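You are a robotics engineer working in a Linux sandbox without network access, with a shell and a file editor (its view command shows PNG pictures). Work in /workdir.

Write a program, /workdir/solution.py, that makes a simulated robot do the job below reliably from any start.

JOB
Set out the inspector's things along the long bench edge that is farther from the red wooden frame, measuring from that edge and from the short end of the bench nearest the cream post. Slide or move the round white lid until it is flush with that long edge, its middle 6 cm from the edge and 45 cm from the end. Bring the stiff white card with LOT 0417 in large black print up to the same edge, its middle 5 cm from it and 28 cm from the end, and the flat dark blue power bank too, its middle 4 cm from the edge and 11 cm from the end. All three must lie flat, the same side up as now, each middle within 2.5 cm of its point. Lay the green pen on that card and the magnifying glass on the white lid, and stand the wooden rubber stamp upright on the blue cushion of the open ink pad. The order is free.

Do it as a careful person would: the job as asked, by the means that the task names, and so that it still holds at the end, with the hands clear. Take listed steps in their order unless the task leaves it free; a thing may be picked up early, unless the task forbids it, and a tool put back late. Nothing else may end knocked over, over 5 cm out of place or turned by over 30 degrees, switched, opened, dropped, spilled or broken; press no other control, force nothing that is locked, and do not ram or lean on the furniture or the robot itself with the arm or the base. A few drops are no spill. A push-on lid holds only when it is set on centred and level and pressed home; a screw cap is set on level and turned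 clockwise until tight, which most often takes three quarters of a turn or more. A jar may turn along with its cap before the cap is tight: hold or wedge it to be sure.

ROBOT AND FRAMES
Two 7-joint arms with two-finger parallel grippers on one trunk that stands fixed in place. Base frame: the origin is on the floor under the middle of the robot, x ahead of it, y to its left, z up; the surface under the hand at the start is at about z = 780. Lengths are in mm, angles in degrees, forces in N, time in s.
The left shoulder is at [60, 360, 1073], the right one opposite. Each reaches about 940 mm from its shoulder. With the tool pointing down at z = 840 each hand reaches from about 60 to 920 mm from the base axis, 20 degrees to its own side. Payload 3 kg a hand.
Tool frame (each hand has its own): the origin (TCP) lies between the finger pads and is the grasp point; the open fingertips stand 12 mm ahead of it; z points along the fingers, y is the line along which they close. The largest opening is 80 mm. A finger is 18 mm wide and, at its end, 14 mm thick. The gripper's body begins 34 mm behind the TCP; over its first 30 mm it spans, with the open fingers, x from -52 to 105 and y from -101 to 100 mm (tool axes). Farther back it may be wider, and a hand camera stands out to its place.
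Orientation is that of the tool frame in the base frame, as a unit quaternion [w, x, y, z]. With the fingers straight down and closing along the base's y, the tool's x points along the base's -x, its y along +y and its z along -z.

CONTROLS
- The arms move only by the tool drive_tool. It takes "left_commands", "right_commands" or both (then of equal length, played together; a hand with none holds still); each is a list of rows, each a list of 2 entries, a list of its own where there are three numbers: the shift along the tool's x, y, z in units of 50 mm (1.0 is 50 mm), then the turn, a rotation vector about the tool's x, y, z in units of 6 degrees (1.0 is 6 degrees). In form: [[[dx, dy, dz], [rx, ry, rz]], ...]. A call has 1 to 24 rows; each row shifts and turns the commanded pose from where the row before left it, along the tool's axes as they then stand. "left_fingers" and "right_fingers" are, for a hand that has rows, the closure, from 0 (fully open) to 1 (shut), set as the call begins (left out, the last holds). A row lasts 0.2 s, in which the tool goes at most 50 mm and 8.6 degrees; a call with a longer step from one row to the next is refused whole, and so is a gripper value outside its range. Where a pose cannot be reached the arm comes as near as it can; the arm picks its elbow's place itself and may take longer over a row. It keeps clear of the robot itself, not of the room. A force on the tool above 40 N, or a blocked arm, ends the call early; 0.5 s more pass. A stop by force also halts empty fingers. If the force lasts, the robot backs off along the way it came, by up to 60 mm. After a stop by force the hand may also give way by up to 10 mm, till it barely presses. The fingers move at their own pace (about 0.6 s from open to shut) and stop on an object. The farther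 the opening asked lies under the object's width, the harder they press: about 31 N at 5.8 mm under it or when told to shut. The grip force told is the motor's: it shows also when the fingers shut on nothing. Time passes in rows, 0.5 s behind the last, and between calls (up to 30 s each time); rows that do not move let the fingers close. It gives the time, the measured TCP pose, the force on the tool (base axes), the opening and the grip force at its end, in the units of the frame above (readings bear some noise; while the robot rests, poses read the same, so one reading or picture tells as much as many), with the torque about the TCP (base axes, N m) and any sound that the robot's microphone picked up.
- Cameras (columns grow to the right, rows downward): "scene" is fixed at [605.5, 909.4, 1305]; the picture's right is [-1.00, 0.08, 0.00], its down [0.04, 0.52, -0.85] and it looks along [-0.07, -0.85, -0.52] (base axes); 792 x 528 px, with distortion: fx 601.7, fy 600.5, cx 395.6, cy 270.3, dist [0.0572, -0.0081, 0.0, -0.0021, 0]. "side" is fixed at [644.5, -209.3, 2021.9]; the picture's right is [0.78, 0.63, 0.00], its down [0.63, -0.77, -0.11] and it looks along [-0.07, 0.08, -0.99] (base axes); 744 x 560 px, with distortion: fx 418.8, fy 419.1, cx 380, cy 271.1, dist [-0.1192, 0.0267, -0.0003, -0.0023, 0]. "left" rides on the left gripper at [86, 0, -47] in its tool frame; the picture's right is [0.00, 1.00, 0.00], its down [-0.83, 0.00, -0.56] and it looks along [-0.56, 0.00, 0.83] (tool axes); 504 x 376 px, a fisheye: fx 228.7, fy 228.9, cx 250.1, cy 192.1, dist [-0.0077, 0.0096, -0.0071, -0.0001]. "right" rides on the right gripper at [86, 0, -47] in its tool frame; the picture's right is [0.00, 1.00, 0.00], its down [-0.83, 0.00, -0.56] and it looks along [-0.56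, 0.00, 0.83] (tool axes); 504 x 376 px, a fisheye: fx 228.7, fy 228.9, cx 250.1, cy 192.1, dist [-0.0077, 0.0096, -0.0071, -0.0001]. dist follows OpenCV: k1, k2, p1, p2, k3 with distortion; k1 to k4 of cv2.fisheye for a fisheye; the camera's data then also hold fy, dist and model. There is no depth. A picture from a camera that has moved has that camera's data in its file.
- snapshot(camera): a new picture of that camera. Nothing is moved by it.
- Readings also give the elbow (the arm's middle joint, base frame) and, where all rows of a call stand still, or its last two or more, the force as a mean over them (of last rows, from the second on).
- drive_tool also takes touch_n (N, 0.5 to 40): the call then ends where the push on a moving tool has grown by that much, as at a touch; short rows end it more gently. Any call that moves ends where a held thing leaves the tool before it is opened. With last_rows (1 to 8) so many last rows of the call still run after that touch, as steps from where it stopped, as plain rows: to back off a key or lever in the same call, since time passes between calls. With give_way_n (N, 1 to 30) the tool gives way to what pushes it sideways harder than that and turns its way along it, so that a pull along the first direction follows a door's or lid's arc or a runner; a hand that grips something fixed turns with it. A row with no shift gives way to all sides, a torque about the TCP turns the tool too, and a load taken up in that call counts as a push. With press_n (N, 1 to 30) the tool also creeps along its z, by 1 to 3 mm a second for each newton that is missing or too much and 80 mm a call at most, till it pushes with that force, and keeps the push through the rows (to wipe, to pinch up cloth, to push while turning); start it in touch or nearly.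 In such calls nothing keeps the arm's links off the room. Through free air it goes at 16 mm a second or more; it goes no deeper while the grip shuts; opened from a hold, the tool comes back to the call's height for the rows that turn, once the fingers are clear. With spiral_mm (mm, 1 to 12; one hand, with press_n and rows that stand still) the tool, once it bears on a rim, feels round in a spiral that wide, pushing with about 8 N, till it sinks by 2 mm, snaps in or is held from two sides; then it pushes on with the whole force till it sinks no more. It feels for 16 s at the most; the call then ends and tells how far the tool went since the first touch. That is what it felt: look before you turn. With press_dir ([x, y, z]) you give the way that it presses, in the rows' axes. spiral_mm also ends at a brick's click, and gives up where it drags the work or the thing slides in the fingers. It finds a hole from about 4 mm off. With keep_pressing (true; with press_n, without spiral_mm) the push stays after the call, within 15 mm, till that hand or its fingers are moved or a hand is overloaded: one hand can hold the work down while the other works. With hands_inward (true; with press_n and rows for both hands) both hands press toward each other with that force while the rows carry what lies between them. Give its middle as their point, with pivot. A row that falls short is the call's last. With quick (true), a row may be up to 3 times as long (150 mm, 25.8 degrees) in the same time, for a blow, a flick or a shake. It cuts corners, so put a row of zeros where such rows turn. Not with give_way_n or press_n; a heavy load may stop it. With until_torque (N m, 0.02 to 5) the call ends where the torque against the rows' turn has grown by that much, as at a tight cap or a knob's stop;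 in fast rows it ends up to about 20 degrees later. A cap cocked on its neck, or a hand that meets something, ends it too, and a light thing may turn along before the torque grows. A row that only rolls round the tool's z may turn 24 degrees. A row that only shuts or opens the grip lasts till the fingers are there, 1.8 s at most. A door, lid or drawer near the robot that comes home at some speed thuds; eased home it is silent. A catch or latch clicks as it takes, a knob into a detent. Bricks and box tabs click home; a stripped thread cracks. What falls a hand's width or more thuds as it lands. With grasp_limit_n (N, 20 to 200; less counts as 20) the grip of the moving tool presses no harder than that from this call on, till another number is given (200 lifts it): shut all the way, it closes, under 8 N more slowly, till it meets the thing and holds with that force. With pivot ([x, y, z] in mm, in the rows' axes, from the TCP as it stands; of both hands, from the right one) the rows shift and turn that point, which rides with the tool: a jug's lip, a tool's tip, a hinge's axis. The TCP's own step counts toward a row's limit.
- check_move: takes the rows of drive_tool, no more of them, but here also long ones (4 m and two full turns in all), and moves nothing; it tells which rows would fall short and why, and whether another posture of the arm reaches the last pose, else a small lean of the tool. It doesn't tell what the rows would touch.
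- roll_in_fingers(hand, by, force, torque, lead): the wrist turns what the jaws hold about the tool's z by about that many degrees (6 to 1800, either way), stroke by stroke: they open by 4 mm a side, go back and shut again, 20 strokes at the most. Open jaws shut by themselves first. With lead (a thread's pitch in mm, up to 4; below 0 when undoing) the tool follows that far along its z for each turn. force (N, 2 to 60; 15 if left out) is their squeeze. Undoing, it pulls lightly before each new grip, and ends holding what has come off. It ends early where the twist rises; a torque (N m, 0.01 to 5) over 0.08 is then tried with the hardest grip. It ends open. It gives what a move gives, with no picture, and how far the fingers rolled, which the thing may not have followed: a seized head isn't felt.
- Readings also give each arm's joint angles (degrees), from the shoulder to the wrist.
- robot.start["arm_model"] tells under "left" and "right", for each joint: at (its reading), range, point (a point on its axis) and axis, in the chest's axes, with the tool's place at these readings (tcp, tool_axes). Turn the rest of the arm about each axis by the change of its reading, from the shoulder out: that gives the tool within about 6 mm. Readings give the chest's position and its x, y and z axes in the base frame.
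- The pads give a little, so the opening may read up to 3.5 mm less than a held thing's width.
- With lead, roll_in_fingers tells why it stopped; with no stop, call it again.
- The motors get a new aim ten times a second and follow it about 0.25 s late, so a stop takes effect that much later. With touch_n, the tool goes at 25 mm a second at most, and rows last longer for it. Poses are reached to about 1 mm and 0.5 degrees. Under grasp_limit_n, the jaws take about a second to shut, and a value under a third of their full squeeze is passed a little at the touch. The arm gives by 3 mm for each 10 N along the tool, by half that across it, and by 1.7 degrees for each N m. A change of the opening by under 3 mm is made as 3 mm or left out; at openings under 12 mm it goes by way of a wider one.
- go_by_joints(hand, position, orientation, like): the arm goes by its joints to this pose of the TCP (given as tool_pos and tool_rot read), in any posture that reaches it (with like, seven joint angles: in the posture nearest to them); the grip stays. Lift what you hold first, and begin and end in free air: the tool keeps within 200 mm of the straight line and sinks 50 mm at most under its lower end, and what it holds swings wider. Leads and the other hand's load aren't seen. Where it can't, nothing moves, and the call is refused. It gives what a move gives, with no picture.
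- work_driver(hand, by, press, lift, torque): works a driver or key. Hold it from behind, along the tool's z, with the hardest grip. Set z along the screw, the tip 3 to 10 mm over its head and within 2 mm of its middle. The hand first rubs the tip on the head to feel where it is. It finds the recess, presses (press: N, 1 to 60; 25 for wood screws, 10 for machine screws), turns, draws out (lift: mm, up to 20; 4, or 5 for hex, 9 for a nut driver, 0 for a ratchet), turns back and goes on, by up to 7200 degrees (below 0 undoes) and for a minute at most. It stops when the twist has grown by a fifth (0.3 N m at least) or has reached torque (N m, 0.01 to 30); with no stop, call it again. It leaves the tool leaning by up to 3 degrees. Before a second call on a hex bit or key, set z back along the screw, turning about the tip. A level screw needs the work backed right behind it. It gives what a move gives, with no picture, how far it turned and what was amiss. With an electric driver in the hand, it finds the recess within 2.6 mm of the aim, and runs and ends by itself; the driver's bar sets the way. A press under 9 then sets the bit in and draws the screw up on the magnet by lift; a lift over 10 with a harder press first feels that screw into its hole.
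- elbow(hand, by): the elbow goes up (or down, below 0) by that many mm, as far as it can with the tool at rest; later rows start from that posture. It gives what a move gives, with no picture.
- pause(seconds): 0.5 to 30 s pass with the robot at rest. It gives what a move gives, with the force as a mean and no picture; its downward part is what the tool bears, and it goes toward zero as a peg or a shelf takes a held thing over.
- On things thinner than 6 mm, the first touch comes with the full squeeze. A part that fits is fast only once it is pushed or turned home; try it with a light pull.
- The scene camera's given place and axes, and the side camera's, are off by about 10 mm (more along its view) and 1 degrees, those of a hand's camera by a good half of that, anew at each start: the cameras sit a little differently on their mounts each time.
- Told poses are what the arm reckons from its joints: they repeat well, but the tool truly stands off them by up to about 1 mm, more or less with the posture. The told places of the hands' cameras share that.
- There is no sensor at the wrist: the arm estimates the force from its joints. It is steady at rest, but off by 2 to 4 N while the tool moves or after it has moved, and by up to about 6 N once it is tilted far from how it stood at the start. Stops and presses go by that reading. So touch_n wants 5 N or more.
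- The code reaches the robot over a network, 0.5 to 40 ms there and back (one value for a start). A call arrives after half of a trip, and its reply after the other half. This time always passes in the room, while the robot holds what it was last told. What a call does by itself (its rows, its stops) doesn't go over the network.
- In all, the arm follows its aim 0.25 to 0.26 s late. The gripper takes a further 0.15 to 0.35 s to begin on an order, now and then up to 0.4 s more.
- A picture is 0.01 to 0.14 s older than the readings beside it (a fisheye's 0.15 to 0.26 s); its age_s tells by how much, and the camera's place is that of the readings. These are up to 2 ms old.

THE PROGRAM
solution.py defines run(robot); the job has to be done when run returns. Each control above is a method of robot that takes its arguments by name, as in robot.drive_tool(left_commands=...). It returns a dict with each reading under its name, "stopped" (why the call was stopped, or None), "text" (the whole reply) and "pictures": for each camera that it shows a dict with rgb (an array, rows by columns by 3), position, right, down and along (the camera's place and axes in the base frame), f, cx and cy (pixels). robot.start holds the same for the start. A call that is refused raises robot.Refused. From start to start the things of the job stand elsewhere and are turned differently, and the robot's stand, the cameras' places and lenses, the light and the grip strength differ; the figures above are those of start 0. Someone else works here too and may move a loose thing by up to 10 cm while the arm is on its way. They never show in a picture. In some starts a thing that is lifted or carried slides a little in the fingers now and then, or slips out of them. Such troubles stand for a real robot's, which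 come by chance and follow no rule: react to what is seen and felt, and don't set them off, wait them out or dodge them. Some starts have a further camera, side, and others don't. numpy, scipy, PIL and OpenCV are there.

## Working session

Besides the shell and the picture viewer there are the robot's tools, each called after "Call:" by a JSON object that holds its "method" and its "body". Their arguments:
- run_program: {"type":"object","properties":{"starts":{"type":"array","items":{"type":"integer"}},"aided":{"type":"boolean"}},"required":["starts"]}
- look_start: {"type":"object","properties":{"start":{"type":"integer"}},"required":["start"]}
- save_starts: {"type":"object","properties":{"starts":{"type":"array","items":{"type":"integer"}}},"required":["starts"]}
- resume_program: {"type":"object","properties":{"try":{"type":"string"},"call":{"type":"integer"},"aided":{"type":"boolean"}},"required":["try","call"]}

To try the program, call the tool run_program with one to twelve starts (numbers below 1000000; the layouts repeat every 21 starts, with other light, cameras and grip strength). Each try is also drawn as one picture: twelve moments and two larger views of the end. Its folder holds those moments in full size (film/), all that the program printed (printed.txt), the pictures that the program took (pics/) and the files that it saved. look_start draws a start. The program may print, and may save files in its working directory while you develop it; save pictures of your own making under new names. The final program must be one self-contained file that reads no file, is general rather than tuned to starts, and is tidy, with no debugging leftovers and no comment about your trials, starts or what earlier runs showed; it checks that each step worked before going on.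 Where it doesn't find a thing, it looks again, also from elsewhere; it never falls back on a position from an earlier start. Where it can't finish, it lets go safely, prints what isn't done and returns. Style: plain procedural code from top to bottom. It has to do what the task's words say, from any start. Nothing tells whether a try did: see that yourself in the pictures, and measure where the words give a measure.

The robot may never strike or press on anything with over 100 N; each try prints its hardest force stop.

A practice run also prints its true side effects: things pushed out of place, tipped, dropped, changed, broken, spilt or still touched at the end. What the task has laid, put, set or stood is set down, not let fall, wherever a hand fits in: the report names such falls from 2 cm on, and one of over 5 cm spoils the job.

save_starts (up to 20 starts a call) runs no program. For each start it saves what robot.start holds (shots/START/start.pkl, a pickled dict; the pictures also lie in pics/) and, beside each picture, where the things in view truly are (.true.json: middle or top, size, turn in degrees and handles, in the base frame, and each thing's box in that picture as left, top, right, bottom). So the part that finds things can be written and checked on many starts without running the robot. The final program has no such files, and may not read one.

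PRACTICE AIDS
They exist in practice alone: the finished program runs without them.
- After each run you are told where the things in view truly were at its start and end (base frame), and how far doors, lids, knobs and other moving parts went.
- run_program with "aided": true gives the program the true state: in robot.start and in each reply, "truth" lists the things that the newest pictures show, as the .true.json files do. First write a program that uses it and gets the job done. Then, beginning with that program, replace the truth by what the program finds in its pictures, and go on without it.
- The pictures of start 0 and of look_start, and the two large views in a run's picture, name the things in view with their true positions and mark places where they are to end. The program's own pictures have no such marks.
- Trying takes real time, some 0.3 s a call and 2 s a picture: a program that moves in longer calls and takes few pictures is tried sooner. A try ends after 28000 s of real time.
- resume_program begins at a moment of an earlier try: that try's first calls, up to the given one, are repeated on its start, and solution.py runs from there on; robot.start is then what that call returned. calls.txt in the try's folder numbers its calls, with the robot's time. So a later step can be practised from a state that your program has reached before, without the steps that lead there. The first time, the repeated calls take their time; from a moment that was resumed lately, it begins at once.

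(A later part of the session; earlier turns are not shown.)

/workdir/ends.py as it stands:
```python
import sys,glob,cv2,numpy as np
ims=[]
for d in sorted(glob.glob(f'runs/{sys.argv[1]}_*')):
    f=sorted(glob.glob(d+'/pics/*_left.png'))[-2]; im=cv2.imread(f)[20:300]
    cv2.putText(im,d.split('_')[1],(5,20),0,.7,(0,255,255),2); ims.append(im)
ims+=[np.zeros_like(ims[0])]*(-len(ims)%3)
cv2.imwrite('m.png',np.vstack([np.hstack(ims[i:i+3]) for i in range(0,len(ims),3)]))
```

```bash
cd /workdir && python3 ends.py 050 && md5sum solution.py runs/050_start157/solution.py && grep -n "#" solution.py | grep -iv "^\S*# ---" | cut -c1-140
```

```text
2eb461d0f69ec3b33419eaa1208819b6  solution.py
2eb461d0f69ec3b33419eaa1208819b6  runs/050_start157/solution.py
25:# A toppled stamp lies on a long side of its block or is propped on a short one. Either way
26:# it counts as a thing of its own, with its origin in the knob.
31:# How a thing looks: for each colour, level slices through it as rounded rectangles
32:# (x, y, z, half length, half width, corner radius, wall thickness or 0 if solid).
66:PROPPED_SOLE = [(0.36 * z - 67, 0, z, 2, 14.5, 1, 0) for z in range(8, 65, 8)]  # black; it may hide the wood
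68:# The room a thing takes up, as rounded boxes (x, y, half length, half width, corner radius, height).
83:# Ways to grip the things that are lifted, the best first: the opening, the width there,
84:# the fingertips' height, places along the thing, places across it, and turns of the hand.
94:# Ways to lie on a base, the best first: shifts along the thing, shifts across it, and turns.
101:# The hand as discs: the body (x, y, z, radius in the tool frame), and a finger from its inner face.
111:# Where the bench is looked at from: the hand, its bench coordinates, its height and its yaw.
117:AMPLE, ENOUGH, BRUSHING = 15, 4, -20  # margins of room and reach
119:FOLLOW = 0.8  # the most that a dragged thing follows of the fingers' way
120:DIGGING = {"lid": (120, 60), "card": (80, 50)}  # angles off straight outward between which digging in grows
124:STRIP = (360, 1150)  # the part of the bench that is searched, from the edge and from the end
126:# The overlap that a fit needs where a thing is expected, and where it is not.
130:GOOD_FIT = 0.87  # where the stamp fits this well, its other ways to lie aren't tried
254:    shaded = view["origin"][2] < TABLE + 120  # by the hand itself
360:    if name == "magnifier":  # its ring or its handle alone fits well, and beyond the edge nothing tells against it
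549:            rival += 0.1  # this outline fits the stamp fairly however it stands, so it needs a clear lead
```

View /workdir/m.png

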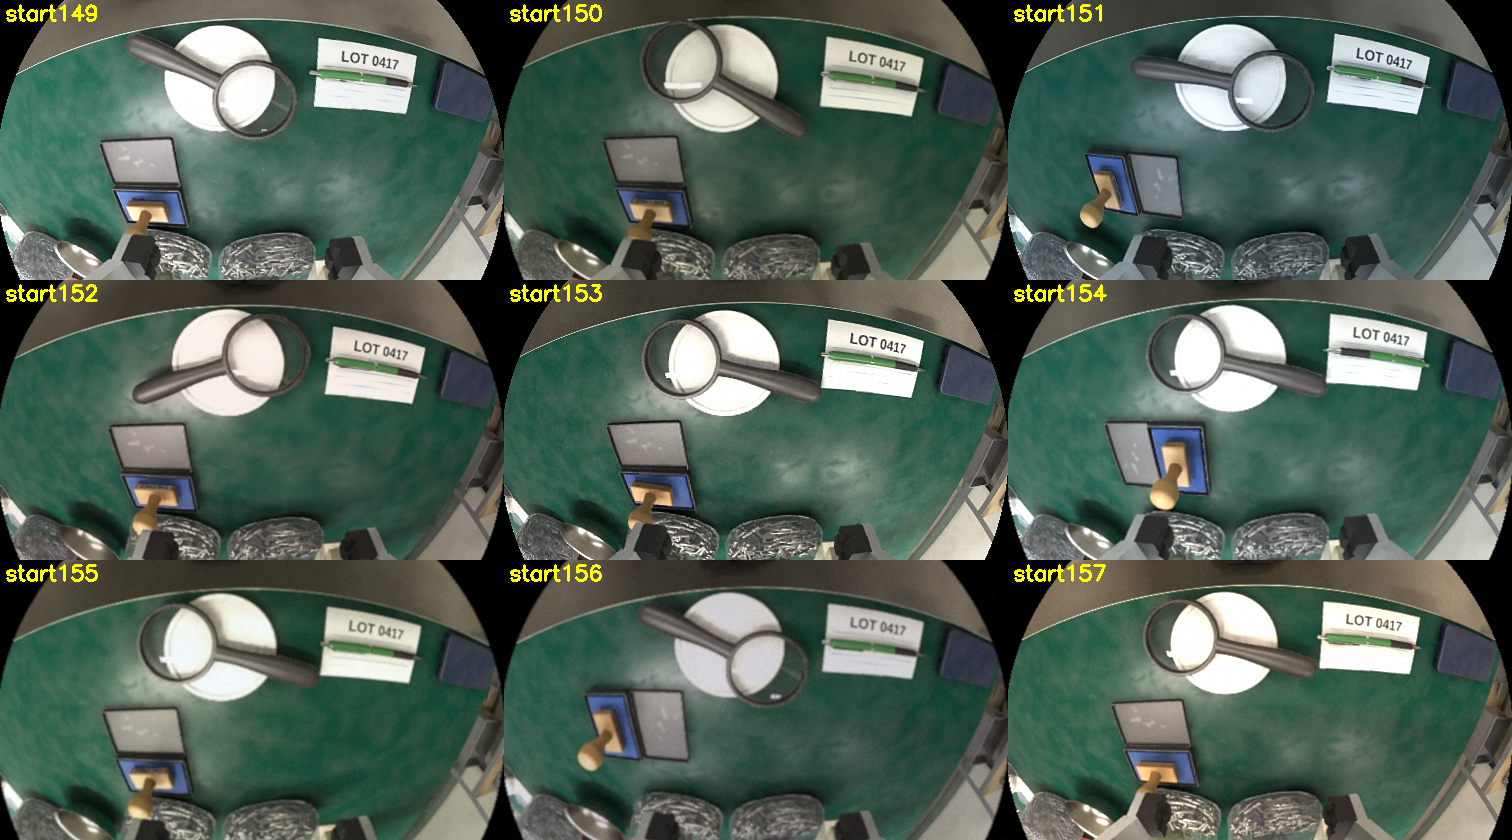

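```bash
cd /workdir && md5sum solution.py && python3 -c "import ast;ast.parse(open('solution.py').read());print('parses')" && wc -l solution.py && grep -nE "open\(|imread|imwrite|pickle|np\.load|truth" solution.py || echo "no file access or truth use"
```

```text
2eb461d0f69ec3b33419eaa1208819b6  solution.py
parses
1244 solution.py
no file access or truth use
```

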